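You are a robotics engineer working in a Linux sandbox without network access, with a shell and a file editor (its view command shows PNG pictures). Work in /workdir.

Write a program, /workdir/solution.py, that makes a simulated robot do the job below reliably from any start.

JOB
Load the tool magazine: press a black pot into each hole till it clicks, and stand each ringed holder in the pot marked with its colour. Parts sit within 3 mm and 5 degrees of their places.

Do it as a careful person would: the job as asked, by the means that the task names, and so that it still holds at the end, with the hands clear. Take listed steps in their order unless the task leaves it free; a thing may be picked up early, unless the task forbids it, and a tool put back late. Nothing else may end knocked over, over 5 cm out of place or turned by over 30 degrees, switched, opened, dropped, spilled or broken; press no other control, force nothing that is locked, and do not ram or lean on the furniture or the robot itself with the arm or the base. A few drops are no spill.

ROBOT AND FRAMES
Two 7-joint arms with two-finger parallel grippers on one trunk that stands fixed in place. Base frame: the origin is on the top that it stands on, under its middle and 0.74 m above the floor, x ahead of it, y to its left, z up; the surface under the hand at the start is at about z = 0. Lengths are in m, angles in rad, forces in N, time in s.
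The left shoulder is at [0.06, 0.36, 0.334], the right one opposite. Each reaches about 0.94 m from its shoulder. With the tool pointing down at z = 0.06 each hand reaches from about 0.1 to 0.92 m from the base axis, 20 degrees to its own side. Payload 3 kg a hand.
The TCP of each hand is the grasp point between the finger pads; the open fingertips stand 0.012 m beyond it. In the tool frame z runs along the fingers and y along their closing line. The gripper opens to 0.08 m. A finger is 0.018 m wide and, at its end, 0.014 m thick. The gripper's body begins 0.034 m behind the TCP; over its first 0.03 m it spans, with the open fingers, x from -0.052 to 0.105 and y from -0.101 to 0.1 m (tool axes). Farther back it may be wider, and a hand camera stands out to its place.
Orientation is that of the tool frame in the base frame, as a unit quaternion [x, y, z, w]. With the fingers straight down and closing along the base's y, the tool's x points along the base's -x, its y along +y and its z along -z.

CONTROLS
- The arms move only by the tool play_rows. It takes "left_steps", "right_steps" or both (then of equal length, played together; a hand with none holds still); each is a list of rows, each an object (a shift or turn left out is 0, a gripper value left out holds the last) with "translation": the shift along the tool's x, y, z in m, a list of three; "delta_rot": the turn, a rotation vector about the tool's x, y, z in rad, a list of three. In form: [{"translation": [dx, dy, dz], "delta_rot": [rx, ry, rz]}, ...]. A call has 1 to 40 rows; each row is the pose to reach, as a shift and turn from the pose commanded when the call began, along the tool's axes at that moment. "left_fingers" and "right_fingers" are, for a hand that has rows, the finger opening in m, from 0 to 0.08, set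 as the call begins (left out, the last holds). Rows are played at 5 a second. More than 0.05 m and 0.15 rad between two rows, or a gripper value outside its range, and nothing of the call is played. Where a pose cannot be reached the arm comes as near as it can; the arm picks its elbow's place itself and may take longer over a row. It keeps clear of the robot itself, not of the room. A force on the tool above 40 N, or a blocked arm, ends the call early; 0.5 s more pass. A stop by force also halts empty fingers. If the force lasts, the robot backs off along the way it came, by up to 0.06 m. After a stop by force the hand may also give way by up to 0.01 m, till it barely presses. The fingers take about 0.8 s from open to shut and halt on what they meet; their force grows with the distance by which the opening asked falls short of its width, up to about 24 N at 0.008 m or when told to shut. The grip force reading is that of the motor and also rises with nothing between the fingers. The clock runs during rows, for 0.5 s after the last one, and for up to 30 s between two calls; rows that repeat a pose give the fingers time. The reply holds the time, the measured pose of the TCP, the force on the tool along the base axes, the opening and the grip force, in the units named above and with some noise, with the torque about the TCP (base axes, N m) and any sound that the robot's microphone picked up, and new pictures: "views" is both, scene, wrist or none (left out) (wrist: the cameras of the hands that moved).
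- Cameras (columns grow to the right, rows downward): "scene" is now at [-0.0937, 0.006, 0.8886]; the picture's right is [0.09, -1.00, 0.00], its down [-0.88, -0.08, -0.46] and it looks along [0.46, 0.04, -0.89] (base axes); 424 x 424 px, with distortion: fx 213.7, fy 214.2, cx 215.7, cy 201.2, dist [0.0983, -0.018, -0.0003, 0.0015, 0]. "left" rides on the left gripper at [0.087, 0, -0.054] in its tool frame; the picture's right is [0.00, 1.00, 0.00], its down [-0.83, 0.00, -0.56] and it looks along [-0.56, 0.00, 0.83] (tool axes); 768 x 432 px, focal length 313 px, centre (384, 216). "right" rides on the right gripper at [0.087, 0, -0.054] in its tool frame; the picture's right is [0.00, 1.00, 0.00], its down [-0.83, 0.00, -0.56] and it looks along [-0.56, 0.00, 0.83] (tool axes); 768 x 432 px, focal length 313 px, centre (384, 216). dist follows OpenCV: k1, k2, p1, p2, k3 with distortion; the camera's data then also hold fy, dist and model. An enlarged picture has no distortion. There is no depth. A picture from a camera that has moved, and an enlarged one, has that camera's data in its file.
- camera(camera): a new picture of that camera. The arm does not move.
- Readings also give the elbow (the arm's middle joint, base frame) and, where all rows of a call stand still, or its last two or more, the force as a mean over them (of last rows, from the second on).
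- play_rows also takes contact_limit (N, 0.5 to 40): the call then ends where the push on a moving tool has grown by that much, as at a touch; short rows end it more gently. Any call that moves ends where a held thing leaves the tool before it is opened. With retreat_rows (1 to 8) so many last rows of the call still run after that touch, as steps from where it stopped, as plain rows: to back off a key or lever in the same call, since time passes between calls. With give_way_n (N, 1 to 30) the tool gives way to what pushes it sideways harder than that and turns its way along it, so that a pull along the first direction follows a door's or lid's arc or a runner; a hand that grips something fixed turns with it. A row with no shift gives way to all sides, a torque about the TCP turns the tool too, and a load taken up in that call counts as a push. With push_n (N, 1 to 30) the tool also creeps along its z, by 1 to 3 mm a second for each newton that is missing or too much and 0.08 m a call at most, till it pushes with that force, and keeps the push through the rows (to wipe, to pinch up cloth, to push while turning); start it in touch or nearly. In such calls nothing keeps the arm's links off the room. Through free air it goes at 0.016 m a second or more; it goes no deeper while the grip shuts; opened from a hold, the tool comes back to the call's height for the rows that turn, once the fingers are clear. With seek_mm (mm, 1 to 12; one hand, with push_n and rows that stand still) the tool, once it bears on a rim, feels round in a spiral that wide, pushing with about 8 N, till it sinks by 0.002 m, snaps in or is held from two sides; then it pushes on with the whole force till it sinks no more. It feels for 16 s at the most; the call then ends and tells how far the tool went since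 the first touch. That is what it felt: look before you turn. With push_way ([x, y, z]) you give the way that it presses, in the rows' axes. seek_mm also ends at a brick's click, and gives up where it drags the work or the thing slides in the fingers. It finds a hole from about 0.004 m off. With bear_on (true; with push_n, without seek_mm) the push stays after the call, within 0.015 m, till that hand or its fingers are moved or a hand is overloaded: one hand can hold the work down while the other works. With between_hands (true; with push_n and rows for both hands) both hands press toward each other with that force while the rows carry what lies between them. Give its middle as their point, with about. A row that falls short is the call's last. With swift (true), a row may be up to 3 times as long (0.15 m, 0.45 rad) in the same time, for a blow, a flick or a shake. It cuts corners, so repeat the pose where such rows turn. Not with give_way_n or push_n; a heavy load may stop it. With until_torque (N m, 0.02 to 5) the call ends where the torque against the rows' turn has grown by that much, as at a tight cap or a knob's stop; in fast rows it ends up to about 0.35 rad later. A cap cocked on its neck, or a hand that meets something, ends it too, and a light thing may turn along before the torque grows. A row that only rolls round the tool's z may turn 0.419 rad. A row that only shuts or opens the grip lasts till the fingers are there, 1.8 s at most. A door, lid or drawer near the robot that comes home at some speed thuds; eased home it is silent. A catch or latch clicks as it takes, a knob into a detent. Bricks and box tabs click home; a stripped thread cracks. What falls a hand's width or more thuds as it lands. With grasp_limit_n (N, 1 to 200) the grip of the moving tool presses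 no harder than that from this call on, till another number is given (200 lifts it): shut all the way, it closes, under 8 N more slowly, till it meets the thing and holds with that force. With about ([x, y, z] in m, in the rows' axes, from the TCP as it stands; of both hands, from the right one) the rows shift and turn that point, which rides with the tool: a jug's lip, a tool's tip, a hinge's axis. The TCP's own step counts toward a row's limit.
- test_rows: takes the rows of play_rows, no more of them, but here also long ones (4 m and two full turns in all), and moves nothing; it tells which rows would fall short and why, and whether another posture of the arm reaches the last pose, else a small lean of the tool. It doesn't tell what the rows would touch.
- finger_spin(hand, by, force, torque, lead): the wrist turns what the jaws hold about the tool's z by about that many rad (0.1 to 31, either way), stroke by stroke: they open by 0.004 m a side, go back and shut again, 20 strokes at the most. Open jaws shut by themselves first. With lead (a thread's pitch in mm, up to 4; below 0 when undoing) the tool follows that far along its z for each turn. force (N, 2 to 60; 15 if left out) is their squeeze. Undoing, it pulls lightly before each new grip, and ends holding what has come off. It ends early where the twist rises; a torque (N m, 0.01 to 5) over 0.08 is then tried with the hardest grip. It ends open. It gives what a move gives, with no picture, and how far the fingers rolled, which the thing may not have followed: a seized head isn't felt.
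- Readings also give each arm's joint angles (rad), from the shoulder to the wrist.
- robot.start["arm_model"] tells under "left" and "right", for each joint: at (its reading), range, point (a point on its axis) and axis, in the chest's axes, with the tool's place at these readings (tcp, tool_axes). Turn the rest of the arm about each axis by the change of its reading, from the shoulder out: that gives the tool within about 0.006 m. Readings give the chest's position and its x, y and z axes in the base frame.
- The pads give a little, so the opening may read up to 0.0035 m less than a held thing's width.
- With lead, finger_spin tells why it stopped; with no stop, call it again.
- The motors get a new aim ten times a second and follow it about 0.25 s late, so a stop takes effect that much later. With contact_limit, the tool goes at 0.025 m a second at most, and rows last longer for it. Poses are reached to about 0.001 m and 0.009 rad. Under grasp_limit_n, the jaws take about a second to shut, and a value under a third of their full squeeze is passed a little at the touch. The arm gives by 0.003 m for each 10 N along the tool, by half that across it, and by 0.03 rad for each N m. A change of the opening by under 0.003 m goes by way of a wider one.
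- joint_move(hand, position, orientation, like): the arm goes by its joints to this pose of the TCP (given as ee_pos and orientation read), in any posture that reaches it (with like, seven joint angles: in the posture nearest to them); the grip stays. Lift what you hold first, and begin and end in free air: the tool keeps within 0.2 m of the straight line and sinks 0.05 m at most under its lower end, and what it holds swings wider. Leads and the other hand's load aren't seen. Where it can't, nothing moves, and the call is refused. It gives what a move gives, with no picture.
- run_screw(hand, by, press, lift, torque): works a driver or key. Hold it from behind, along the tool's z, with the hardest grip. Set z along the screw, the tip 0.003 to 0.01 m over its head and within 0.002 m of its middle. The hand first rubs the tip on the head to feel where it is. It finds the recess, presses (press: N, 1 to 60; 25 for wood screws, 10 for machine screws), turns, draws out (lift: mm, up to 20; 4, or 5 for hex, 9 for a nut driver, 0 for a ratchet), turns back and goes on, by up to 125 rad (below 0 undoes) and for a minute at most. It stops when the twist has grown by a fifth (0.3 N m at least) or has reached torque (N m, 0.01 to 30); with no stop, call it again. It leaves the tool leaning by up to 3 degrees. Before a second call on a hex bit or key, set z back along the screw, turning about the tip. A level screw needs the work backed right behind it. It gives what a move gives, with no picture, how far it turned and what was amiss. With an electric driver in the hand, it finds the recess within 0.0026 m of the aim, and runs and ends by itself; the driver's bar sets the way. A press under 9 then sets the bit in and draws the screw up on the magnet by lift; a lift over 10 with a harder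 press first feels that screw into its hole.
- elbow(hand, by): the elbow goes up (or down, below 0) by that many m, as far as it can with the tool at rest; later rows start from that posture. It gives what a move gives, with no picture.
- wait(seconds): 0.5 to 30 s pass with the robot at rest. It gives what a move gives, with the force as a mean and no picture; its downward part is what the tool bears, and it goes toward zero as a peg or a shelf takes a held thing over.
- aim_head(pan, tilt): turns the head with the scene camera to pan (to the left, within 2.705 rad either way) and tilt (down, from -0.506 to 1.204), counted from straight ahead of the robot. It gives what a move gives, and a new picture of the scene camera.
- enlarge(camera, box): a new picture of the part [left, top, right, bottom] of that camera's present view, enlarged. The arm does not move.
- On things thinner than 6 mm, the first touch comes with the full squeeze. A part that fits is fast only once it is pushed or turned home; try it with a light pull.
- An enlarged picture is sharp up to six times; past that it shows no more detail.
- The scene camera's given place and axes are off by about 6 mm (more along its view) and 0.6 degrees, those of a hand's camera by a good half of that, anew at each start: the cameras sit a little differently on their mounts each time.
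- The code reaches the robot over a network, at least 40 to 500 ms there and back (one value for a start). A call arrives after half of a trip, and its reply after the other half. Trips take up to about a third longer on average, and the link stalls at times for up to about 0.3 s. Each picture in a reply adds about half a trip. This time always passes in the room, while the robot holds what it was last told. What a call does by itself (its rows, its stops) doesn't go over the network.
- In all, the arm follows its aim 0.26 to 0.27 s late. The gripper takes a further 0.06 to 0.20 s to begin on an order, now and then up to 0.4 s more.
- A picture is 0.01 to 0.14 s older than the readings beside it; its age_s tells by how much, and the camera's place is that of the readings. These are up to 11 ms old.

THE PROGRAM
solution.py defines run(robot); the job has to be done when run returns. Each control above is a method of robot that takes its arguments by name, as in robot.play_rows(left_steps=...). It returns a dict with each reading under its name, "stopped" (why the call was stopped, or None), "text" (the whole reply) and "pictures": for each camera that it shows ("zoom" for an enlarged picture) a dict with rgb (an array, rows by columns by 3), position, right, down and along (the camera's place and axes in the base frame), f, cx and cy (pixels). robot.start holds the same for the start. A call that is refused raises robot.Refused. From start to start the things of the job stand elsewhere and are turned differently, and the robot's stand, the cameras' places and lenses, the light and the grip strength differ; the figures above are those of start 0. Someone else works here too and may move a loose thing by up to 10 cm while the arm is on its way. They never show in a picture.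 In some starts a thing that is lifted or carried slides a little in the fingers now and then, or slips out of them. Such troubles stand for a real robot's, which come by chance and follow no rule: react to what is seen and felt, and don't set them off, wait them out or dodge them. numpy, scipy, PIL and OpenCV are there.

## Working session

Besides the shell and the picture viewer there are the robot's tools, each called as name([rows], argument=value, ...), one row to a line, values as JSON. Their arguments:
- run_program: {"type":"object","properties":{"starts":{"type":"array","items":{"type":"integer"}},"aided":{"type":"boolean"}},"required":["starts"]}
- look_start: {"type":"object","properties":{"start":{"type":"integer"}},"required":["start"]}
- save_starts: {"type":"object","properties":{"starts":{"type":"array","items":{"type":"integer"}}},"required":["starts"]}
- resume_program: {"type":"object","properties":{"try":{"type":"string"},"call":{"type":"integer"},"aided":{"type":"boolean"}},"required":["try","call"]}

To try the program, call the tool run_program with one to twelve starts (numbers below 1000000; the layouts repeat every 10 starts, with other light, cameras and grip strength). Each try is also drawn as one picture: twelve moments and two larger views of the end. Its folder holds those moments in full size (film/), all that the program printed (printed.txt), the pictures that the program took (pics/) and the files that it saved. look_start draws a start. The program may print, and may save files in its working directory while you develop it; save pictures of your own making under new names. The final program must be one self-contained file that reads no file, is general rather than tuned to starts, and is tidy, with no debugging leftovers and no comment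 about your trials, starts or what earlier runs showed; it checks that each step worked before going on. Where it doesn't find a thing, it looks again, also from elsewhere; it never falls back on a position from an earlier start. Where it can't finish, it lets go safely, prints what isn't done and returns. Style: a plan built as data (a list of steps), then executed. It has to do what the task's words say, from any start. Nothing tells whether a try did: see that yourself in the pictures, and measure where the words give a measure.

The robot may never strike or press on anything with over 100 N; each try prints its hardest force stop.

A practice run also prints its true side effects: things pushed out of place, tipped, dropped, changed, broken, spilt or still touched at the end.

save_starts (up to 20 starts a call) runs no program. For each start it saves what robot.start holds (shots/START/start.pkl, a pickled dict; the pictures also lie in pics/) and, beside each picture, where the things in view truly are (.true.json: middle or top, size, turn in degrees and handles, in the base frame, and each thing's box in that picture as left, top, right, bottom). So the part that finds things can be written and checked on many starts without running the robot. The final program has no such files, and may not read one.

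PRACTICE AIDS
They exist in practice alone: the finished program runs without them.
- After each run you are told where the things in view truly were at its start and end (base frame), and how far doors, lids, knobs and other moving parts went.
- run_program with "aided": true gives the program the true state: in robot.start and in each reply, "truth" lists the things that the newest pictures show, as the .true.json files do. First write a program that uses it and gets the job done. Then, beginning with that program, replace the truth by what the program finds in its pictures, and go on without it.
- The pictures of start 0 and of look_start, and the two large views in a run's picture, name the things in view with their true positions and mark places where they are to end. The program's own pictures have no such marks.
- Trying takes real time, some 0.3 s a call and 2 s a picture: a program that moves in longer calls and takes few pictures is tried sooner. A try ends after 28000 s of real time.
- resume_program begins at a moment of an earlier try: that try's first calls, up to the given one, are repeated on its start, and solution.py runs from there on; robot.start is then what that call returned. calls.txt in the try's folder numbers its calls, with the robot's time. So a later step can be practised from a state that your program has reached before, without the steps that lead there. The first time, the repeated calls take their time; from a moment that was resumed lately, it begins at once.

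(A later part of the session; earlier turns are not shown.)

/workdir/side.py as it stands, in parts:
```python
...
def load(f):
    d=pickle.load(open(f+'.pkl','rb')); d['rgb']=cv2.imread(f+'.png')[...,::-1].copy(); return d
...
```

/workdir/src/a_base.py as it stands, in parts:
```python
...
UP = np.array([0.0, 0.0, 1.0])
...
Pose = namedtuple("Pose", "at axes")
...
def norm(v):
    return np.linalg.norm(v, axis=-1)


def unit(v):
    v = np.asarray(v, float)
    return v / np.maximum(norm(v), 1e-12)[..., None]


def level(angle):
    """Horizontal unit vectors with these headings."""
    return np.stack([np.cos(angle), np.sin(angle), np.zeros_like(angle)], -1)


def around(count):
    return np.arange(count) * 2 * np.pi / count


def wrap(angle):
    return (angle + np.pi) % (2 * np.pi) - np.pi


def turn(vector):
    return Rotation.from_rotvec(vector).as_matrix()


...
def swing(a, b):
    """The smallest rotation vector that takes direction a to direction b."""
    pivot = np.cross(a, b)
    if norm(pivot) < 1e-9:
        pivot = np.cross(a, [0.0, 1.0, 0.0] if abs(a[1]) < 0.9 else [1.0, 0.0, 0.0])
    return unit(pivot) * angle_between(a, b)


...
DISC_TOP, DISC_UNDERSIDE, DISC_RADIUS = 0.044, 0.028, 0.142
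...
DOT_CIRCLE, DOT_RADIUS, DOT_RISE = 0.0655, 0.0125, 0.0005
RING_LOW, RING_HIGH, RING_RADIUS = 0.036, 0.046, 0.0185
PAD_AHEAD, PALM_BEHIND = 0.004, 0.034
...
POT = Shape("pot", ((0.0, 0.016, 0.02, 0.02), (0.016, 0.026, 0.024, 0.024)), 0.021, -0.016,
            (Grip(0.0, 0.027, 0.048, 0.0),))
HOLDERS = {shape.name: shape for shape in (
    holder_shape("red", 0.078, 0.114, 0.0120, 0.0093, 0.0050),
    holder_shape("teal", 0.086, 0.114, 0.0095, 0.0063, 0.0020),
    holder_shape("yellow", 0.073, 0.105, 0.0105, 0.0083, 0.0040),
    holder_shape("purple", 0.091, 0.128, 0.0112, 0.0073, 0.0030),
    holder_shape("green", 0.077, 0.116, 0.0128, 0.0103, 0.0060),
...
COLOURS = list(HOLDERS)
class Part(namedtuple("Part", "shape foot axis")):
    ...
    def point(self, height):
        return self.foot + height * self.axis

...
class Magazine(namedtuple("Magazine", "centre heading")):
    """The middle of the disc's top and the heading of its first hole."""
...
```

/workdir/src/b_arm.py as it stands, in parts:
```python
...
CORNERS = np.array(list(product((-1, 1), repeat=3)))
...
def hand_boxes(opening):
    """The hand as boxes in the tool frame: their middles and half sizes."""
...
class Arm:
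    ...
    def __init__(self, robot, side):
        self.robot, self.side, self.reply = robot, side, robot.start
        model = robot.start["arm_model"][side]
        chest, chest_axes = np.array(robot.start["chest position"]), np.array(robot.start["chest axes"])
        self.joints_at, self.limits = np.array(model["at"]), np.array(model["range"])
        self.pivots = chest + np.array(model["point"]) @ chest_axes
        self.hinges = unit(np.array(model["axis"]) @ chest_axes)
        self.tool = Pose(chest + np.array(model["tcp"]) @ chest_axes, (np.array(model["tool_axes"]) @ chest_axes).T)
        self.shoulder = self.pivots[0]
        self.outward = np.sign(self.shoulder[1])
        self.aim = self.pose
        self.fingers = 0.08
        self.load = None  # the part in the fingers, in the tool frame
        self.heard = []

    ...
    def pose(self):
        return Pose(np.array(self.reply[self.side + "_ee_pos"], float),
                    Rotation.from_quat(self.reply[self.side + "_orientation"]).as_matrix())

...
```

View /workdir/v/a.png

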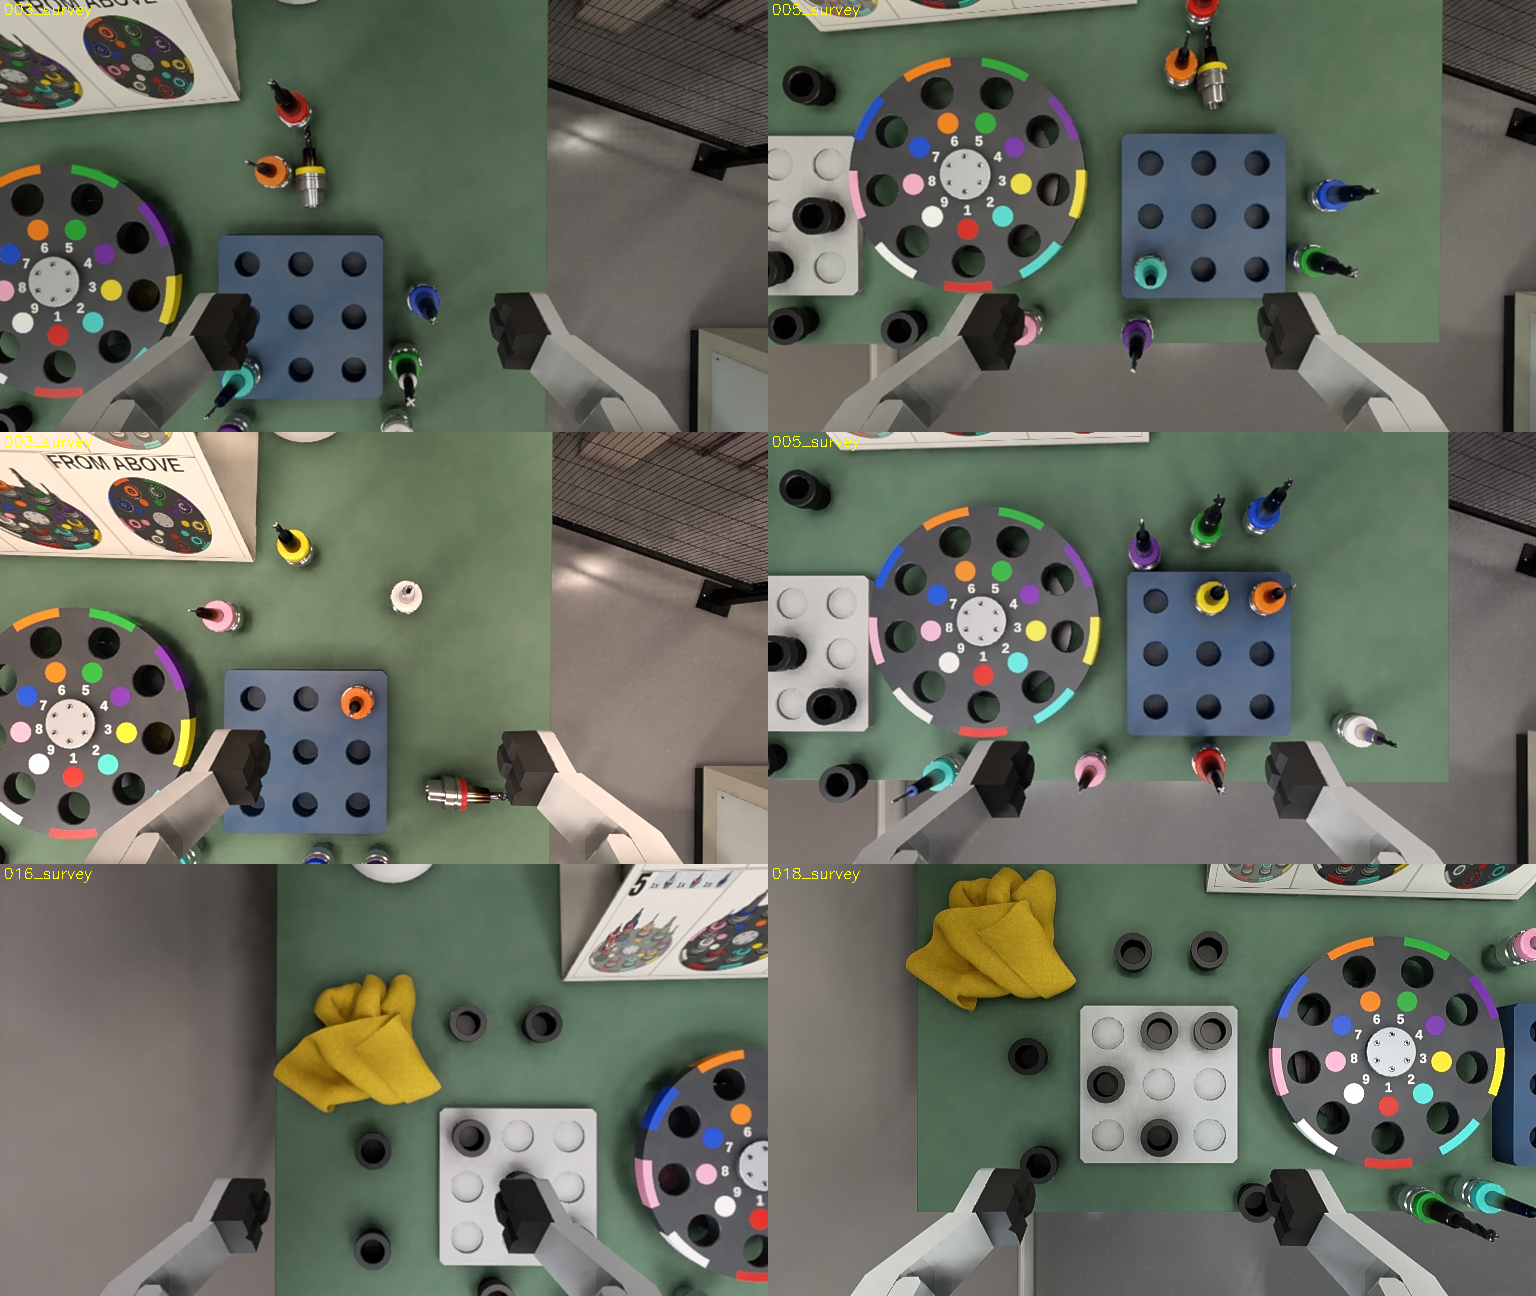

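```bash
cd /workdir; cat > src/c_view.py <<'EOF'
# ---------------------------------------------------------------------------- pictures

PAINTS = np.array([(205, 50, 45), (85, 205, 190), (240, 215, 40), (130, 60, 165), (55, 160, 65),
                   (240, 130, 35), (45, 80, 195), (235, 165, 190), (225, 222, 216)], np.float32)


class Camera:
    """What has been learnt about a hand camera: its mounting error and how it shows the paints."""

    def __init__(self):
        self.mount = np.zeros(7)  # shift, turn and change of focal length
        self.paints = PAINTS


class View:
    """One picture of a hand camera."""

    def __init__(self, picture, camera, pose, opening):
        self.rgb, self.camera = picture["rgb"].astype(np.float32), camera
        left, _, right = np.linalg.svd(np.stack([picture[k] for k in ("right", "down", "along")], 1))
        self.given = Pose(np.array(picture["position"], float), left @ right), picture["f"]
        self.centre = np.array([picture["cx"], picture["cy"]]) - 0.5
        self.remount(camera.mount)
        hidden = np.zeros(self.rgb.shape[:2], np.uint8)
        for middle, half in list(zip(*hand_boxes(opening)))[-6:]:
            fill_hull(hidden, self.project(pose.at + (middle + (half + 0.0012) * CORNERS) @ pose.axes.T), 1)
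        self.clear = 1 - hidden.astype(np.float32)
        self.masks = {}

    def remount(self, mount):
        (at, axes), focal = self.given
        self.at, self.axes, self.focal = at + axes @ mount[:3], axes @ turn(mount[3:6]), focal * (1 + mount[6])

    def project(self, points):
        local = (points - self.at) @ self.axes
        return np.clip(self.centre + self.focal * local[..., :2] / np.maximum(local[..., 2:], 0.005), -9e3, 9e3)

    def ray(self, pixel):
        return unit(self.axes @ np.r_[(np.asarray(pixel) - self.centre) / self.focal, 1])

    def on_level(self, pixel, z):
        ray = self.ray(pixel)
        return self.at + ray * (z - self.at[2]) / min(ray[2], -0.05)

    def scale(self, point):
        """Pixels for a metre at this point."""
        return self.focal / np.maximum((point - self.at) @ self.axes[:, 2], 0.02)

    def shows(self, points):
        return sample(self.clear, self.project(points)) > 0.99

    def mask(self, shape):
        """How much each pixel looks like a pot, or like this holder's ring."""
        if shape.name not in self.masks:
            self.masks[shape.name] = self.clear * likeness(cv2.GaussianBlur(self.rgb, (0, 0), 0.8), shape, self.camera)
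        return self.masks[shape.name]


def fill_hull(image, pixels, value):
    cv2.fillConvexPoly(image, cv2.convexHull(np.round(pixels * 8).astype(np.int32)), value, shift=3)


def sample(image, pixels):
    """The image's values at these pixels; 0 outside it."""
    grid = np.asarray(pixels, np.float32)
    grid = grid if grid.ndim == 3 else grid.reshape(1, -1, 2)
    return cv2.remap(image, grid, None, cv2.INTER_LINEAR).reshape(pixels.shape[:-1] + image.shape[2:])


def table_grid(z, cell):
    """Points on a level plane over all that the arms can reach; rows run along x, columns along y."""
    x, y = np.meshgrid(np.arange(0.08, 0.86, cell), np.arange(-0.70, 0.80, cell), indexing="ij")
    return np.stack([x, y, np.full_like(x, z)], -1)


def ramp(value, zero, one):
    return np.clip((value - zero) / (one - zero), 0, 1)


def tint(rgb, camera):
    """A colour's offset from grey, whatever its brightness, and its brightness against the white paint."""
    balanced = rgb / camera.paints[-1] + np.float32(0.03)
    return balanced / balanced.sum(-1, keepdims=True) - np.float32(1 / 3), balanced.max(-1)


def likeness(rgb, shape, camera):
    """From 0 to 1, how much colours look like a pot, or like the paint of this holder's ring."""
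    hue, light = tint(rgb, camera)
    if shape is POT:
        return ramp(light, 0.46, 0.36) * ramp(norm(hue), 0.06, 0.035)
    paint, paint_light = tint(camera.paints[COLOURS.index(shape.name)], camera)
    if shape.name == "white":
        return ramp(light / paint_light, 0.58, 0.72) * ramp(norm(hue), 0.045, 0.03)
    strength = hue @ paint / (paint @ paint)
    off_hue = norm(hue - strength[..., None] * paint) / (0.03 + np.maximum(strength, 0) * norm(paint))
    pale = shape.name in ("pink", "teal")
    return (ramp(strength, 0.55, 0.75) * ramp(off_hue, 0.30, 0.20) * ramp(strength, 2.6, 2.2)
            * ramp(light / paint_light, *((0.45, 0.58) if pale else (0.35, 0.5))))


def find_edges(view, pixels, normals, reach, weigh):
    """Search across expected edges; gives where the best edge is on each line and how strong it is.

    weigh(slope, inside, outside) rates each place from the change of colour and the colours on both sides.
    """
    steps = np.arange(-np.ceil(reach) - 2.5, np.ceil(reach) + 2.6, 0.5)
    lines = pixels[:, None] + steps[:, None] * normals[:, None]
    aside = normals[:, None, ::-1] * (1, -1)
    colours = sum(sample(view.rgb, lines + k * aside) for k in (-1, 0, 1)) / 3
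    slope = 2 * gaussian_filter1d(colours, 1.8, axis=1, order=1)[:, 5:-5]
    clear = sample(view.clear, lines) > 0.99
    steps, size = steps[5:-5], norm(slope)
    crest = (size >= np.roll(size, 1, 1)) & (size > np.roll(size, -1, 1))
    strength = weigh(slope, colours[:, :-10], colours[:, 10:]) * crest * clear[:, :-10] * clear[:, 10:]
    best = 1 + (strength * np.exp(-(steps / reach) ** 2))[:, 1:-1].argmax(1)
    row = np.arange(len(pixels))
    before, peak, after = (size[row, best + k] for k in (-1, 0, 1))
    offset = steps[best] + np.clip(0.25 * (after - before) / np.maximum(2 * peak - before - after, 1e-6), -0.5, 0.5)
    return pixels + offset[:, None] * normals, strength[row, best]


def edge_normals(view, points, tangents, outward):
    """The pixels of edge points and the unit normals there, turned to the outward side."""
    pixels = view.project(points)
    normals = unit(view.project(points + 1e-4 * tangents) - pixels)[:, ::-1] * (1, -1)
    flip = ((view.project(points + 1e-4 * outward) - pixels) * normals).sum(1) < 0
    return pixels, np.where(flip[:, None], -normals, normals)


def is_hidden(view, points, parts):
    """Which of the points lie behind one of the parts."""
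    cover = np.zeros(view.clear.shape, np.uint8)
    for part in parts:
        if (part.middle - view.at) @ view.axes[:, 2] > 0.02:
            for rims in section_rims(part):
                fill_hull(cover, view.project(rims), 255)
    return sample(cv2.dilate(cover, np.ones((5, 5))), view.project(points)) > 0


def section_rims(part):
    """For each section of the part, points on its lower and upper rim."""
    circle = level(around(24)) @ turn(swing(UP, part.axis)).T
    return [np.vstack([part.point(low) + first * circle, part.point(high) + last * circle])
            for low, high, first, last in part.shape.sections]


# ---------------------------------------------------------------------------- finding the magazine

def spot_magazine(view, cell=0.002):
    """Search a picture for the circle of colour dots; gives the magazine roughly, or None."""
    grid = table_grid(DISC_TOP, cell)
    flat = sample(view.rgb * view.clear[..., None], view.project(grid))
    radius = np.hypot(*np.mgrid[-10:11, -10:11]) * cell

    def mean_and_spread(zone):
        kernel = (zone / zone.sum()).astype(np.float32)
        mean = cv2.filter2D(flat, -1, kernel)
        return mean, np.sqrt(np.maximum(cv2.filter2D(flat ** 2, -1, kernel) - mean ** 2, 0).sum(2))

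    inner, inner_spread = mean_and_spread(radius < DOT_RADIUS - 0.004)
    outer, outer_spread = mean_and_spread((radius > DOT_RADIUS + 0.003) & (radius < DOT_RADIUS + 0.007))
    dotness = norm(inner - outer) / (15 + 2 * inner_spread + outer_spread) * (inner.max(2) > outer.max(2))
    peaks = np.argwhere((dotness == cv2.dilate(dotness, np.ones((9, 9)))) & (dotness > 0.7))
    dots, nearby = grid[tuple(peaks.T)], cv2.dilate(dotness, np.ones((3, 3)))
    spacing = 2 * DOT_CIRCLE * np.sin(np.pi / len(COLOURS))
    best, best_score = None, 4.5
    for a, b in product(dots, dots):
        if abs(norm(a - b) - spacing) < 0.005:
            centre = (a + b) / 2 + np.cross(UP, unit(b - a)) * DOT_CIRCLE * np.cos(np.pi / len(COLOURS))
            found = Magazine(centre, np.arctan2(*(a - centre)[1::-1]))
            score = np.minimum(sample(nearby, ((found.dots() - grid[0, 0]) / cell)[:, 1::-1]), 1.0).sum()
            if score > best_score:
                best, best_score = found, score
    if best is None:
        return None
    hues = tint(sample(inner, ((best.dots() - grid[0, 0]) / cell)[:, 1::-1]), view.camera)[0]
    paints = tint(view.camera.paints, view.camera)[0]
    first = np.argmin([np.minimum(norm(np.roll(hues, -k, 0) - paints), 0.2).sum() for k in range(len(COLOURS))])
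    return Magazine(best.centre, wrap(best.heading + around(len(COLOURS))[first]))


def mark_edges():
    """Edge points of the dots and rim marks in the magazine's frame, their outward normals and their colours."""
    spokes, arc = level(around(20)), level(np.linspace(-0.17, 0.17, 6))
    points, normals = [[DOT_CIRCLE, 0, 0] + DOT_RADIUS * spokes, MARK_INSIDE * arc], [spokes, -arc]
    for sign in (-1, 1):
        points.append(np.array([[0.0355], [0.037], [0.0385]]) * level(sign * MARK_ANGLE) + 0.1 * level(sign * MARK_ANGLE))
        normals.append(np.tile(level(sign * (MARK_ANGLE + np.pi / 2)), (3, 1)))
    points, normals = np.vstack(points) + UP * DOT_RISE, np.vstack(normals)
    turns = turn(around(len(COLOURS))[:, None] * UP)
    return (np.vstack([points @ t.T for t in turns]), np.vstack([normals @ t.T for t in turns]),
            np.repeat(COLOURS, len(points)))


def fit_magazine(views, magazine, parts=(), calibrate=False):
    """Fit the magazine, and with calibrate also the camera's mount, to the edges of its colour marks.

    Gives the magazine, the number of edge points that agree with it and the number that should be in sight.
    """
    camera = views[0].camera
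    points, outward, names = mark_edges()
    start = np.r_[magazine.centre, magazine.heading, camera.mount if calibrate else []]
    doubt = np.array([0.02, 0.02, 0.001, 0.1] + calibrate * ([0.004] * 3 + [0.008] * 3 + [0.005]))
    state = start

    def errors(state):
        placed, rows = state[:3] + points @ turn(UP * state[3]).T, []
        for view, chosen, found, normals in matches:
            if calibrate:
                view.remount(state[4:])
            rows.append(((view.project(placed[chosen]) - found) * normals).sum(1))
        return np.concatenate([*rows, (state - start) / doubt])

    for reach in (0.008, 0.004, 0.002):
        axes, matches, in_sight = turn(UP * state[3]), [], 0
        placed, out = state[:3] + points @ axes.T, outward @ axes.T
        for view in views:
            pixels, normals = edge_normals(view, placed, np.cross(UP, out), out)
            wide = np.abs(((view.project(placed - 0.008 * out) - pixels) * normals).sum(1)) > 4
            seen = wide & view.shows(placed + 0.004 * out) & view.shows(placed - 0.004 * out)
            seen &= ~is_hidden(view, placed, parts)
            in_sight += seen.sum()
            for name in np.unique(names[seen]):
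                chosen = np.flatnonzero(seen & (names == name))
                found, strength = find_edges(view, pixels[chosen], normals[chosen],
                                             max(2.5, reach * view.scale(placed[chosen[0]])),
                                             paint_edge(HOLDERS[name], camera))
                good = strength > 2
                matches.append((view, chosen[good], found[good], normals[chosen[good]]))
        fit = least_squares(errors, state, loss="soft_l1", f_scale=0.5, x_scale=1e-3, max_nfev=15)
        state = fit.x
    agree = (np.abs(errors(state)[:-len(state)]) < 1.5).sum()
    if calibrate:
        camera.mount = state[4:]
    return Magazine(state[:3], state[3]), agree, in_sight


def paint_edge(shape, camera):
    """Rates edges that have this holder's paint on their inner side only."""
    return lambda slope, inside, outside: (norm(slope) * likeness(inside, shape, camera)
                                           * (1 - 0.9 * likeness(outside, shape, camera)))


def read_paints(views, magazines):
    """The colours of the dots as the camera shows them."""
    inside = 0.005 * level(around(8))
    return np.median(np.hstack([sample(view.rgb, view.project(magazine.dots()[:, None] + inside))
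                                for view, magazine in zip(views, magazines)]), axis=1)


EOF
sed -i 's/^RING_LOW, RING_HIGH/MARK_INSIDE, MARK_ANGLE = 0.132, 0.21  # inner radius and half the arc of the colour marks on the rim\nRING_LOW, RING_HIGH/' src/a_base.py
cat > dv.py <<'EOF'
import glob,pickle,time,sys,os,json
exec(''.join(open(f).read() for f in sorted(glob.glob('/workdir/src/*.py'))))
np.set_printoptions(suppress=True,linewidth=200)
def loadv(f,cam):
    d=pickle.load(open(f[:-4]+'.pkl','rb')); d['rgb']=cv2.imread(f[:-4]+'.png')[...,::-1]
    v=View(d,cam,Pose(*d['pose']),d['opening']); v.d=d; v.name=os.path.basename(f)[:-4]; return v
def calib(run,say=False):
    out={}
    for side in('left','right'):
        cam=Camera(); vs=[v for v in (loadv(f,cam) for f in sorted(glob.glob(run+'/*_cal.png'))) if v.d['side']==side]
        t=time.time(); ms=[spot_magazine(v) for v in vs]
        cam.paints=read_paints(vs,ms)
        m,a,n=fit_magazine(vs,ms[0],calibrate=True)
        if say: print(run,side,(m.centre*1000).round(1),np.degrees(m.heading).round(2),vs[0].d['truth'][0]['centre'],a,n,(cam.mount*1000).round(1),round(time.time()-t,2))
        out[side]=(cam,m)
    return out
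EOF
cat > t1.py <<'EOF'
from dv import *
for run in sorted(glob.glob('runs/008*')):
    C=calib(run,True)
    for s in C: print(C[s][0].paints.astype(int).tolist())
    L=[]
    for f in sorted(glob.glob(run+'/*_hole*.png')+glob.glob(run+'/*_after*.png')):
        side=pickle.load(open(f[:-4]+'.pkl','rb'))['side']; cam,m=C[side]; v=loadv(f,cam)
        m2,a,n=fit_magazine([v],m); L.append(np.r_[(m2.centre-m.centre)*1000,(m2.heading-m.heading)*105,a,a/max(n,1)])
    L=np.array(L); print(L.mean(0).round(2),L.std(0).round(2),L.min(0).round(2),L.max(0).round(2))
# geometry of the marks
cam,m=C['right']; v=loadv(sorted(glob.glob(run+'/*_cal.png'))[4],cam)
r=np.arange(0.04,0.15,0.0002); a=np.linspace(-0.35,0.35,351)
im=np.mean([sample(v.rgb,v.project(m.centre+r[:,None,None]*level(a+m.heading+k)[None])).max(2) for k in around(9)],0)
g=np.gradient(gaussian_filter1d(im[:,170:181].mean(1),3)); print([(round(r[i],4),round(g[i],1)) for i in range(1,len(r)-1) if abs(g[i])>2 and abs(g[i])>=max(abs(g[i-1]),abs(g[i+1]))])
g=np.gradient(gaussian_filter1d(im[475:495].mean(0),3)); print(a[g.argmax()],a[g.argmin()])
EOF
python3 t1.py
```

```text
runs/008_start0 left [430.2  31.   44.3] 1.81 [0.431, 0.031, 0.025] 1152 1152 [-0.6  0.5 -5.1 -2.2 -1.1  3.7  3.1] 1.03
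runs/008_start0 right [430.6  30.   44.3] 2.08 [0.431, 0.031, 0.025] 1152 1152 [-0.6  2.7  2.  -3.3 -4.   1.1  4.6] 1.0
[[205, 58, 51], [88, 207, 194], [239, 212, 37], [119, 57, 157], [47, 153, 56], [220, 110, 24], [52, 82, 192], [243, 167, 192], [240, 235, 227]]
[[193, 61, 55], [81, 204, 196], [230, 207, 33], [105, 47, 147], [37, 144, 50], [213, 106, 20], [43, 75, 180], [217, 148, 174], [213, 211, 207]]
[  0.23   0.13   0.7   -0.02 180.56   0.91] [ 0.41  0.39  0.47  0.04 73.92  0.08] [-0.51 -0.61 -0.15 -0.08 34.    0.77] [  0.99   0.92   1.28   0.05 278.     1.  ]
runs/008_start1 left [504.4  90.3  43.6] -0.01 [0.505, 0.09, 0.025] 1147 1152 [ 1.6 -0.2 -3.7  3.4 -7.   0.8  4.3] 1.01
runs/008_start1 right [503.3  89.5  44.5] 0.28 [0.505, 0.09, 0.025] 1148 1152 [-0.  -2.6 -7.2  6.3  0.4 -5.9  2.4] 0.96
[[225, 71, 65], [105, 224, 214], [251, 229, 86], [139, 70, 179], [60, 178, 72], [242, 130, 34], [63, 97, 208], [252, 186, 207], [253, 246, 244]]
[[231, 80, 75], [108, 232, 225], [254, 233, 75], [132, 62, 182], [52, 177, 67], [244, 130, 32], [60, 97, 214], [251, 186, 211], [254, 253, 250]]
[  0.34   0.43   0.8    0.04 164.35   0.89] [ 0.48  0.39  0.44  0.07 59.36  0.08] [-0.36 -0.22  0.05 -0.09 80.    0.74] [  1.45   1.19   1.75   0.25 270.     1.  ]
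runs/008_start3 left [504.8  89.6  44. ] -0.15 [0.505, 0.09, 0.025] 1152 1152 [ 0.2  2.6 -5.4  0.2  0.7 -2.1  2.1] 1.03
runs/008_start3 right [506.   89.6  44.4] 0.07 [0.505, 0.09, 0.025] 1132 1152 [ 0.3  0.9 -3.6 -0.3  1.1 -3.2  1.9] 1.04
[[213, 49, 39], [91, 198, 178], [246, 208, 52], [135, 74, 149], [82, 164, 74], [243, 116, 32], [46, 79, 185], [254, 163, 179], [253, 229, 212]]
[[185, 49, 41], [83, 201, 193], [220, 201, 39], [106, 51, 147], [37, 138, 48], [203, 104, 21], [47, 76, 178], [212, 150, 174], [201, 202, 198]]
[ -0.06   0.07   0.54  -0.   166.22   0.87] [ 0.25  0.21  0.38  0.07 58.59  0.12] [-0.55 -0.29  0.05 -0.12 85.    0.49] [  0.49   0.42   1.26   0.1  273.     1.  ]
runs/008_start6 left [494.9  80.7  43.9] -0.05 [0.495, 0.08, 0.025] 1151 1152 [ 4.2  4.4 -2.6 -6.2  1.   6.1  3.5] 1.01
runs/008_start6 right [493.6  79.9  44.2] 0.38 [0.495, 0.08, 0.025] 1152 1152 [-1.5  0.8 -3.1 -1.9 -1.1  1.1  3.9] 1.0
[[198, 52, 43], [86, 198, 183], [227, 202, 55], [115, 61, 147], [57, 154, 61], [218, 117, 29], [48, 82, 182], [227, 160, 179], [227, 224, 213]]
[[221, 72, 61], [100, 222, 206], [248, 224, 46], [121, 59, 156], [45, 157, 51], [234, 118, 22], [50, 86, 198], [248, 173, 192], [249, 244, 233]]
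[  0.13   0.1    0.56   0.01 161.19   0.91] [ 0.55  0.34  0.34  0.1  63.03  0.07] [-0.77 -0.37 -0.1  -0.11 80.    0.77] [  1.17   0.68   1.12   0.3  269.     1.  ]
[(np.float64(0.0426), np.float32(6.9)), (np.float64(0.0452), np.float32(-6.7)), (np.float64(0.049), np.float32(-7.5)), (np.float64(0.0536), np.float32(11.0)), (np.float64(0.0786), np.float32(-10.9)), (np.float64(0.0838), np.float32(-2.5)), (np.float64(0.0854), np.float32(2.3)), (np.float64(0.0888), np.float32(-2.3)), (np.float64(0.0914), np.float32(-3.5)), (np.float64(0.1194), np.float32(-3.2)), (np.float64(0.125), np.float32(6.2)), (np.float64(0.132), np.float32(11.3)), (np.float64(0.1424), np.float32(-11.2))]
-0.21199999999999997 0.21000000000000008
```

```bash
cd /workdir && ls && cat src/a_base.py
```

```text
aid1.py
cal0.py
dv.py
lib0.py
mont.py
old
pics
runs
shots
side.py
solution.py
src
start0
t1.py
v
"""Load the tool magazine: click a pot into each hole, then stand each holder in its pot.

The hand cameras are first calibrated on the magazine's colour dots. Each part is then found,
measured from close by, gripped, measured again in the fingers, and set in by feel.
Lengths are in m, angles in rad, forces in N.
"""
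from collections import namedtuple
from itertools import product

import cv2
import numpy as np
from scipy.ndimage import gaussian_filter1d
from scipy.optimize import least_squares, linear_sum_assignment
from scipy.spatial.transform import Rotation

# ---------------------------------------------------------------------------- geometry

UP = np.array([0.0, 0.0, 1.0])
TOOL_DOWN = np.diag([-1.0, 1.0, -1.0])
Pose = namedtuple("Pose", "at axes")


class Trouble(Exception):
    """A step did not work; it may be tried again."""


def norm(v):
    return np.linalg.norm(v, axis=-1)


def unit(v):
    v = np.asarray(v, float)
    return v / np.maximum(norm(v), 1e-12)[..., None]


def level(angle):
    """Horizontal unit vectors with these headings."""
    return np.stack([np.cos(angle), np.sin(angle), np.zeros_like(angle)], -1)


def around(count):
    return np.arange(count) * 2 * np.pi / count


def wrap(angle):
    return (angle + np.pi) % (2 * np.pi) - np.pi


def turn(vector):
    return Rotation.from_rotvec(vector).as_matrix()


def turn_of(matrix):
    return Rotation.from_matrix(matrix).as_rotvec()


def angle_between(a, b):
    return np.arctan2(norm(np.cross(a, b)), np.dot(a, b))


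def swing(a, b):
    """The smallest rotation vector that takes direction a to direction b."""
    pivot = np.cross(a, b)
    if norm(pivot) < 1e-9:
        pivot = np.cross(a, [0.0, 1.0, 0.0] if abs(a[1]) < 0.9 else [1.0, 0.0, 0.0])
    return unit(pivot) * angle_between(a, b)


def tool_axes(heading, lean, axis=UP):
    """Tool axes that close across an axis; the hand leans off it toward heading, camera on top."""
    side = turn(swing(UP, axis)) @ level(float(heading))
    x = np.sin(lean) * axis - np.cos(lean) * side
    z = -np.cos(lean) * axis - np.sin(lean) * side
    return np.stack([x, np.cross(z, x), z], 1)


def shifted(pose, by):
    return Pose(pose.at + by, pose.axes)


def at_height(pose, z):
    return shifted(pose, UP * (z - pose.at[2]))


# ---------------------------------------------------------------------------- the things

DISC_TOP, DISC_UNDERSIDE, DISC_RADIUS = 0.044, 0.028, 0.142
HOLE_CIRCLE, HOLE_RADIUS = 0.105, 0.0205
DOT_CIRCLE, DOT_RADIUS, DOT_RISE = 0.0655, 0.0125, 0.0005
MARK_INSIDE, MARK_ANGLE = 0.132, 0.21  # inner radius and half the arc of the colour marks on the rim
RING_LOW, RING_HIGH, RING_RADIUS = 0.036, 0.046, 0.0185
PAD_AHEAD, PALM_BEHIND = 0.004, 0.034

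# lean: angle between the hand and the part's axis; height: of the pads' middle over its foot.
Grip = namedtuple("Grip", "lean height width cost")
# sections: (low, high, radius at low, radius at high); seat: its foot over the disc's top when in place.
Shape = namedtuple("Shape", "name sections middle seat grips")


def holder_shape(name, nose_top, top, nose_wide, nose_narrow, cutter):
    sections = ((0.0, 0.016, 0.0145, 0.015), (0.016, RING_LOW, 0.02, 0.02),
                (RING_LOW, RING_HIGH, RING_RADIUS, RING_RADIUS),
                (RING_HIGH, nose_top, nose_wide, nose_narrow), (nose_top, top, cutter, cutter))
    long_cutter = top - nose_top > 0.038
    from_above = Grip(0.0, top + 0.002 - PALM_BEHIND - PAD_AHEAD, 2 * nose_narrow + 0.002, 2.0 * long_cutter)
    by_the_ring = [Grip(np.radians(lean), 0.038, 0.04, lean / 45) for lean in (48, 60, 70, 80, 90, 105, 120)]
    return Shape(name, sections, 0.041, -0.010, (from_above, *by_the_ring))


POT = Shape("pot", ((0.0, 0.016, 0.02, 0.02), (0.016, 0.026, 0.024, 0.024)), 0.021, -0.016,
            (Grip(0.0, 0.027, 0.048, 0.0),))
HOLDERS = {shape.name: shape for shape in (
    holder_shape("red", 0.078, 0.114, 0.0120, 0.0093, 0.0050),
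    holder_shape("teal", 0.086, 0.114, 0.0095, 0.0063, 0.0020),
    holder_shape("yellow", 0.073, 0.105, 0.0105, 0.0083, 0.0040),
    holder_shape("purple", 0.091, 0.128, 0.0112, 0.0073, 0.0030),
    holder_shape("green", 0.077, 0.116, 0.0128, 0.0103, 0.0060),
    holder_shape("orange", 0.071, 0.112, 0.0090, 0.0068, 0.0025),
    holder_shape("blue", 0.088, 0.116, 0.0118, 0.0083, 0.0040),
    holder_shape("pink", 0.083, 0.102, 0.0090, 0.0058, 0.0015),
    holder_shape("white", 0.074, 0.100, 0.0098, 0.0073, 0.0030))}
COLOURS = list(HOLDERS)


class Part(namedtuple("Part", "shape foot axis")):
    """A pot or a holder: where the middle of its foot is, and which way its axis points."""

    def point(self, height):
        return self.foot + height * self.axis

    @property
    def middle(self):
        return self.point(self.shape.middle)

    @property
    def tilt(self):
        return angle_between(self.axis, UP)

    def seen_from(self, pose):
        return Part(self.shape, (self.foot - pose.at) @ pose.axes, self.axis @ pose.axes)

    def carried_to(self, pose):
        return Part(self.shape, pose.at + pose.axes @ self.foot, pose.axes @ self.axis)

    def skin(self):
        """Points all over its surface."""
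        rings = []
        for low, high, first, last in self.shape.sections:
            for share in np.linspace(0, 1, 2 + int((high - low) / 0.012)):
                radius = first + share * (last - first)
                rings.append(radius * level(around(16 if radius > 0.013 else 6)) + UP * (low + share * (high - low)))
        return self.foot + np.vstack(rings) @ turn(swing(UP, self.axis)).T

    def distance(self, points):
        """How far points are from its surface (below 0 inside)."""
        along = (points - self.foot) @ self.axis
        out = norm(points - self.foot - along[..., None] * self.axis)
        best = np.inf
        for low, high, first, last in self.shape.sections:
            a = np.maximum(low - along, along - high)
            r = out - np.interp(along, (low, high), (first, last))
            best = np.minimum(best, np.where((a > 0) & (r > 0), np.hypot(a, r), np.maximum(a, r)))
        return best


class Magazine(namedtuple("Magazine", "centre heading")):
    """The middle of the disc's top and the heading of its first hole."""

    def spots(self, radius, rise=0.0):
        return self.centre + radius * level(self.heading + around(len(COLOURS))) + UP * rise

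    def dots(self):
        return self.spots(DOT_CIRCLE, DOT_RISE)

    def seated(self, shape, hole):
        return Part(shape, self.spots(HOLE_CIRCLE, shape.seat)[hole], UP)

    def skin(self):
        top = [radius * level(around(int(radius * 450) + 1)) + UP * 0.005 * (radius < 0.03)
               for radius in np.linspace(0, DISC_RADIUS, 11)]
        return self.centre + np.vstack([*top, top[-1] + UP * (DISC_UNDERSIDE - DISC_TOP)])
```

```bash
cd /workdir && cat src/b_arm.py
```

```text
# ---------------------------------------------------------------------------- the arms

CAMERA_AT = np.array([0.087, 0.0, -0.054])
CAMERA_ALONG = np.array([-0.5618, 0.0, 0.8272])
CAMERA_LEAN = 0.597  # with the hand leaning so far, its camera looks straight down
CORNERS = np.array(list(product((-1, 1), repeat=3)))
FOREARM_RADIUS = 0.065


def hand_boxes(opening):
    """The hand as boxes in the tool frame: their middles and half sizes."""
    half = opening / 2
    spans = [((-0.020, 0.020), (-0.103, 0.103), (-0.110, -PALM_BEHIND)),  # palm
             ((-0.052, -0.020), (-0.017, 0.017), (-0.083, -0.042)),  # box behind the palm
             ((0.076, 0.106), (-0.014, 0.014), (-0.084, -0.050)),  # camera
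             ((0.020, 0.113), (-0.014, 0.014), (-0.098, -0.072)),  # camera arm
             ((-0.030, 0.030), (-0.103, 0.103), (-0.152, -0.085)),  # cable and handle
             ((-0.045, 0.045), (-0.045, 0.045), (-0.260, -0.104))]  # wrist
    for sign in (-1, 1):
        spans += [((-0.009, 0.009), (sign * half, sign * (half + 0.014)), (-0.006, 0.012)),
                  ((-0.010, 0.010), (sign * (half + 0.008), sign * (half + 0.020)), (-0.016, -0.006)),
                  ((-0.011, 0.011), (sign * (half + 0.012), sign * (half + 0.027)), (-PALM_BEHIND, -0.016))]
    spans = np.array(spans)
    return spans.mean(2), np.abs(spans[..., 1] - spans[..., 0]) / 2


def stacked(poses):
    return np.array([pose.at for pose in poses]), np.array([pose.axes for pose in poses])


def hand_gap(poses, opening, points, load=None):
    """For each pose, the smallest gap between the hand (with its load) and the points or the table."""
    at, axes = stacked(poses)
    middles, halves = hand_boxes(opening)
    corners = (middles[:, None] + halves[:, None] * CORNERS).reshape(-1, 3)
    gaps = np.minimum((axes[:, 2] @ corners.T).min(1) + at[:, 2], 0.03)
    if load is not None:
        corners = np.vstack([corners, load.skin()[::3]])
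    for k in range(len(poses)):
        reach = at[k] + corners @ axes[k].T
        near = ((points > reach.min(0) - 0.03) & (points < reach.max(0) + 0.03)).all(1)
        if near.any():
            local = (points[near] - at[k]) @ axes[k]
            gaps[k] = min(gaps[k], norm(np.maximum(np.abs(local[:, None] - middles) - halves, 0)).min())
            if load is not None:
                gaps[k] = min(gaps[k], load.distance(local).min())
    return gaps


class Arm:
    """One arm: its kinematics, its moves and its latest readings."""

    def __init__(self, robot, side):
        self.robot, self.side, self.reply = robot, side, robot.start
        model = robot.start["arm_model"][side]
        chest, chest_axes = np.array(robot.start["chest position"]), np.array(robot.start["chest axes"])
        self.joints_at, self.limits = np.array(model["at"]), np.array(model["range"])
        self.pivots = chest + np.array(model["point"]) @ chest_axes
        self.hinges = unit(np.array(model["axis"]) @ chest_axes)
        self.tool = Pose(chest + np.array(model["tcp"]) @ chest_axes, (np.array(model["tool_axes"]) @ chest_axes).T)
        self.shoulder = self.pivots[0]
        self.outward = np.sign(self.shoulder[1])
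        self.aim = self.pose
        self.fingers = 0.08
        self.load = None  # the part in the fingers, in the tool frame
        self.heard = []

    @property
    def pose(self):
        return Pose(np.array(self.reply[self.side + "_ee_pos"], float),
                    Rotation.from_quat(self.reply[self.side + "_orientation"]).as_matrix())

    @property
    def opening(self):
        return self.reply[self.side + "_opening"]

    @property
    def force(self):
        return np.array(self.reply[self.side + "_force"])

    def bearing(self, at):
        return np.arctan2(at[..., 1] - self.shoulder[1], at[..., 0] - self.shoulder[0])

    def attitude(self, pose):
        """The tool's tilt (two numbers) and its heading, unwrapped round the middle of the wrist's range."""
        tilt = swing(-UP, pose.axes[:, 2])
        flat = turn(-tilt) @ pose.axes @ TOOL_DOWN
        middle = self.bearing(pose.at) - self.outward * np.pi / 4
        return np.r_[tilt[:2], middle + wrap(np.arctan2(flat[1, 0], flat[0, 0]) - middle)]

    def forward(self, joints):
        """Joint points, joint axes and the tool's place and axes for rows of joint angles."""
        axes, shift = np.tile(np.eye(3), (len(joints), 1, 1)), np.zeros((len(joints), 3))
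        pivots, hinges = [], []
        for pivot, hinge, angle in zip(self.pivots, self.hinges, (joints - self.joints_at).T):
            pivots.append(axes @ pivot + shift)
            hinges.append(axes @ hinge)
            axes = axes @ turn(angle[:, None] * hinge)
            shift = pivots[-1] - axes @ pivot
        return np.stack(pivots, 1), np.stack(hinges, 1), axes @ self.tool.at + shift, axes @ self.tool.axes

    def solve(self, poses):
        """Elbow-up postures for the poses: whether each is well in reach, its joint angles and joint points."""
        at, axes = stacked(poses)
        bearing = self.bearing(at)
        joints = np.tile([0.0, 0.2, 0.0, 2.1, 0.0, 1.0, 0.0], (len(poses), 1))
        joints[:, 0] = -self.outward * bearing
        joints[:, 6] = self.outward * (np.array([self.attitude(pose)[2] for pose in poses]) - bearing)
        for _ in range(25):
            pivots, hinges, now_at, now_axes = self.forward(joints)
            error = np.hstack([at - now_at, 0.3 * turn_of(axes @ now_axes.transpose(0, 2, 1))])
            slope = np.concatenate([np.cross(hinges, now_at[:, None] - pivots), 0.3 * hinges], 2)
            slope[:, 2] = 0
            step = np.linalg.solve(slope @ slope.transpose(0, 2, 1) + 2e-4 * np.eye(7), slope @ error[..., None])[..., 0]
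            joints += step / np.maximum(1, np.abs(step).max(1, keepdims=True) / 0.4)
        inside = ((joints > self.limits[:, 0] + 0.12) & (joints < self.limits[:, 1] - 0.07)).all(1)
        bent = (joints[:, 3] > 0.75) & (np.abs(joints[:, 4]) < 2.0) & ((joints[:, 5] > 0.12) | (np.abs(joints[:, 4]) < 0.5))
        return inside & bent & (norm(error) < 0.002), joints, pivots

    def gaps(self, poses, opening, points, load=None):
        """For each pose the smallest gap of hand, load and forearm; -1 where it is out of reach."""
        reached, _, pivots = self.solve(poses)
        gaps = np.full(len(poses), -1.0)
        if reached.any():
            gaps[reached] = hand_gap([poses[k] for k in np.flatnonzero(reached)], opening, points, load)
        for k in np.flatnonzero(gaps > 0):
            wrist, forearm = pivots[k, 5], pivots[k, 3] - pivots[k, 5]
            offset = points[points[:, 2] > wrist[2] - 0.1] - wrist
            share = np.clip(offset @ forearm / (forearm @ forearm), 0, 1)
            gaps[k] = min(gaps[k], norm(offset - share[:, None] * forearm).min(initial=wrist[2]) - FOREARM_RADIUS)
        return gaps

    def between(self, route, step, twist=0.13):
        """Poses along a route in steps no longer than these, the first pose left out."""
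        poses = []
        for start, end in zip(route, route[1:]):
            first, last = self.attitude(start), self.attitude(end)
            change = norm(last[:2] - first[:2]) + abs(last[2] - first[2])
            count = int(max(norm(end.at - start.at) / step, change / twist)) + 1
            for share in np.arange(1, count + 1) / count:
                now = first + share * (last - first)
                poses.append(Pose(start.at + share * (end.at - start.at),
                                  turn(np.r_[now[:2], 0]) @ turn(UP * now[2]) @ TOOL_DOWN))
        return poses

    def play(self, poses, fingers=None, **options):
        """Play the poses as rows; gives why the arm stopped early, or None."""
        if fingers is not None:
            self.fingers = options[self.side + "_fingers"] = float(np.clip(fingers, 0, 0.08))
        while poses:
            rows = []
            for pose in poses[:40]:
                twist = turn_of(self.aim.axes.T @ pose.axes)
                if norm(twist) > 2.8:
                    break
                rows.append({"translation": ((pose.at - self.aim.at) @ self.aim.axes).tolist(),
                             "delta_rot": twist.tolist()})
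            self.reply = self.robot.play_rows(**{self.side + "_steps": rows}, **options)
            self.heard += str(self.reply.get("heard") or "").replace(",", " ").split()
            if self.reply["stopped"]:
                self.aim = self.pose
                return self.reply["stopped"]
            self.aim, poses = poses[len(rows) - 1], poses[len(rows):]
        return None

    def move(self, *route, fingers=None, step=0.045):
        """Go through free air along the route."""
        stopped = self.play(self.between([self.aim, *route], step), fingers)
        if stopped:
            raise Trouble(f"the {self.side} arm was {stopped}")
        miss = self.pose.at - self.aim.at
        if norm(miss) > 0.008:
            raise Trouble(f"the {self.side} arm fell short by {norm(miss) * 1000:.0f} mm")
        twist = turn_of(self.pose.axes @ self.aim.axes.T)
        self.aim = Pose(self.aim.at + 0.5 * miss, turn(0.3 * twist) @ self.aim.axes)

    def settle(self, pose):
        """Go to a pose nearby and correct what is left of the error."""
        for _ in range(3):
            self.move(pose, step=0.02)
            if norm(self.pose.at - pose.at) < 0.0008:
                break

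    def feel(self, pose, limit=5.0, step=0.003):
        """Go slowly toward a pose; tells whether something was touched on the way."""
        return bool(self.play(self.between([self.aim, pose], step), contact_limit=limit))

    def set_fingers(self, opening):
        self.play([self.aim], opening)
```

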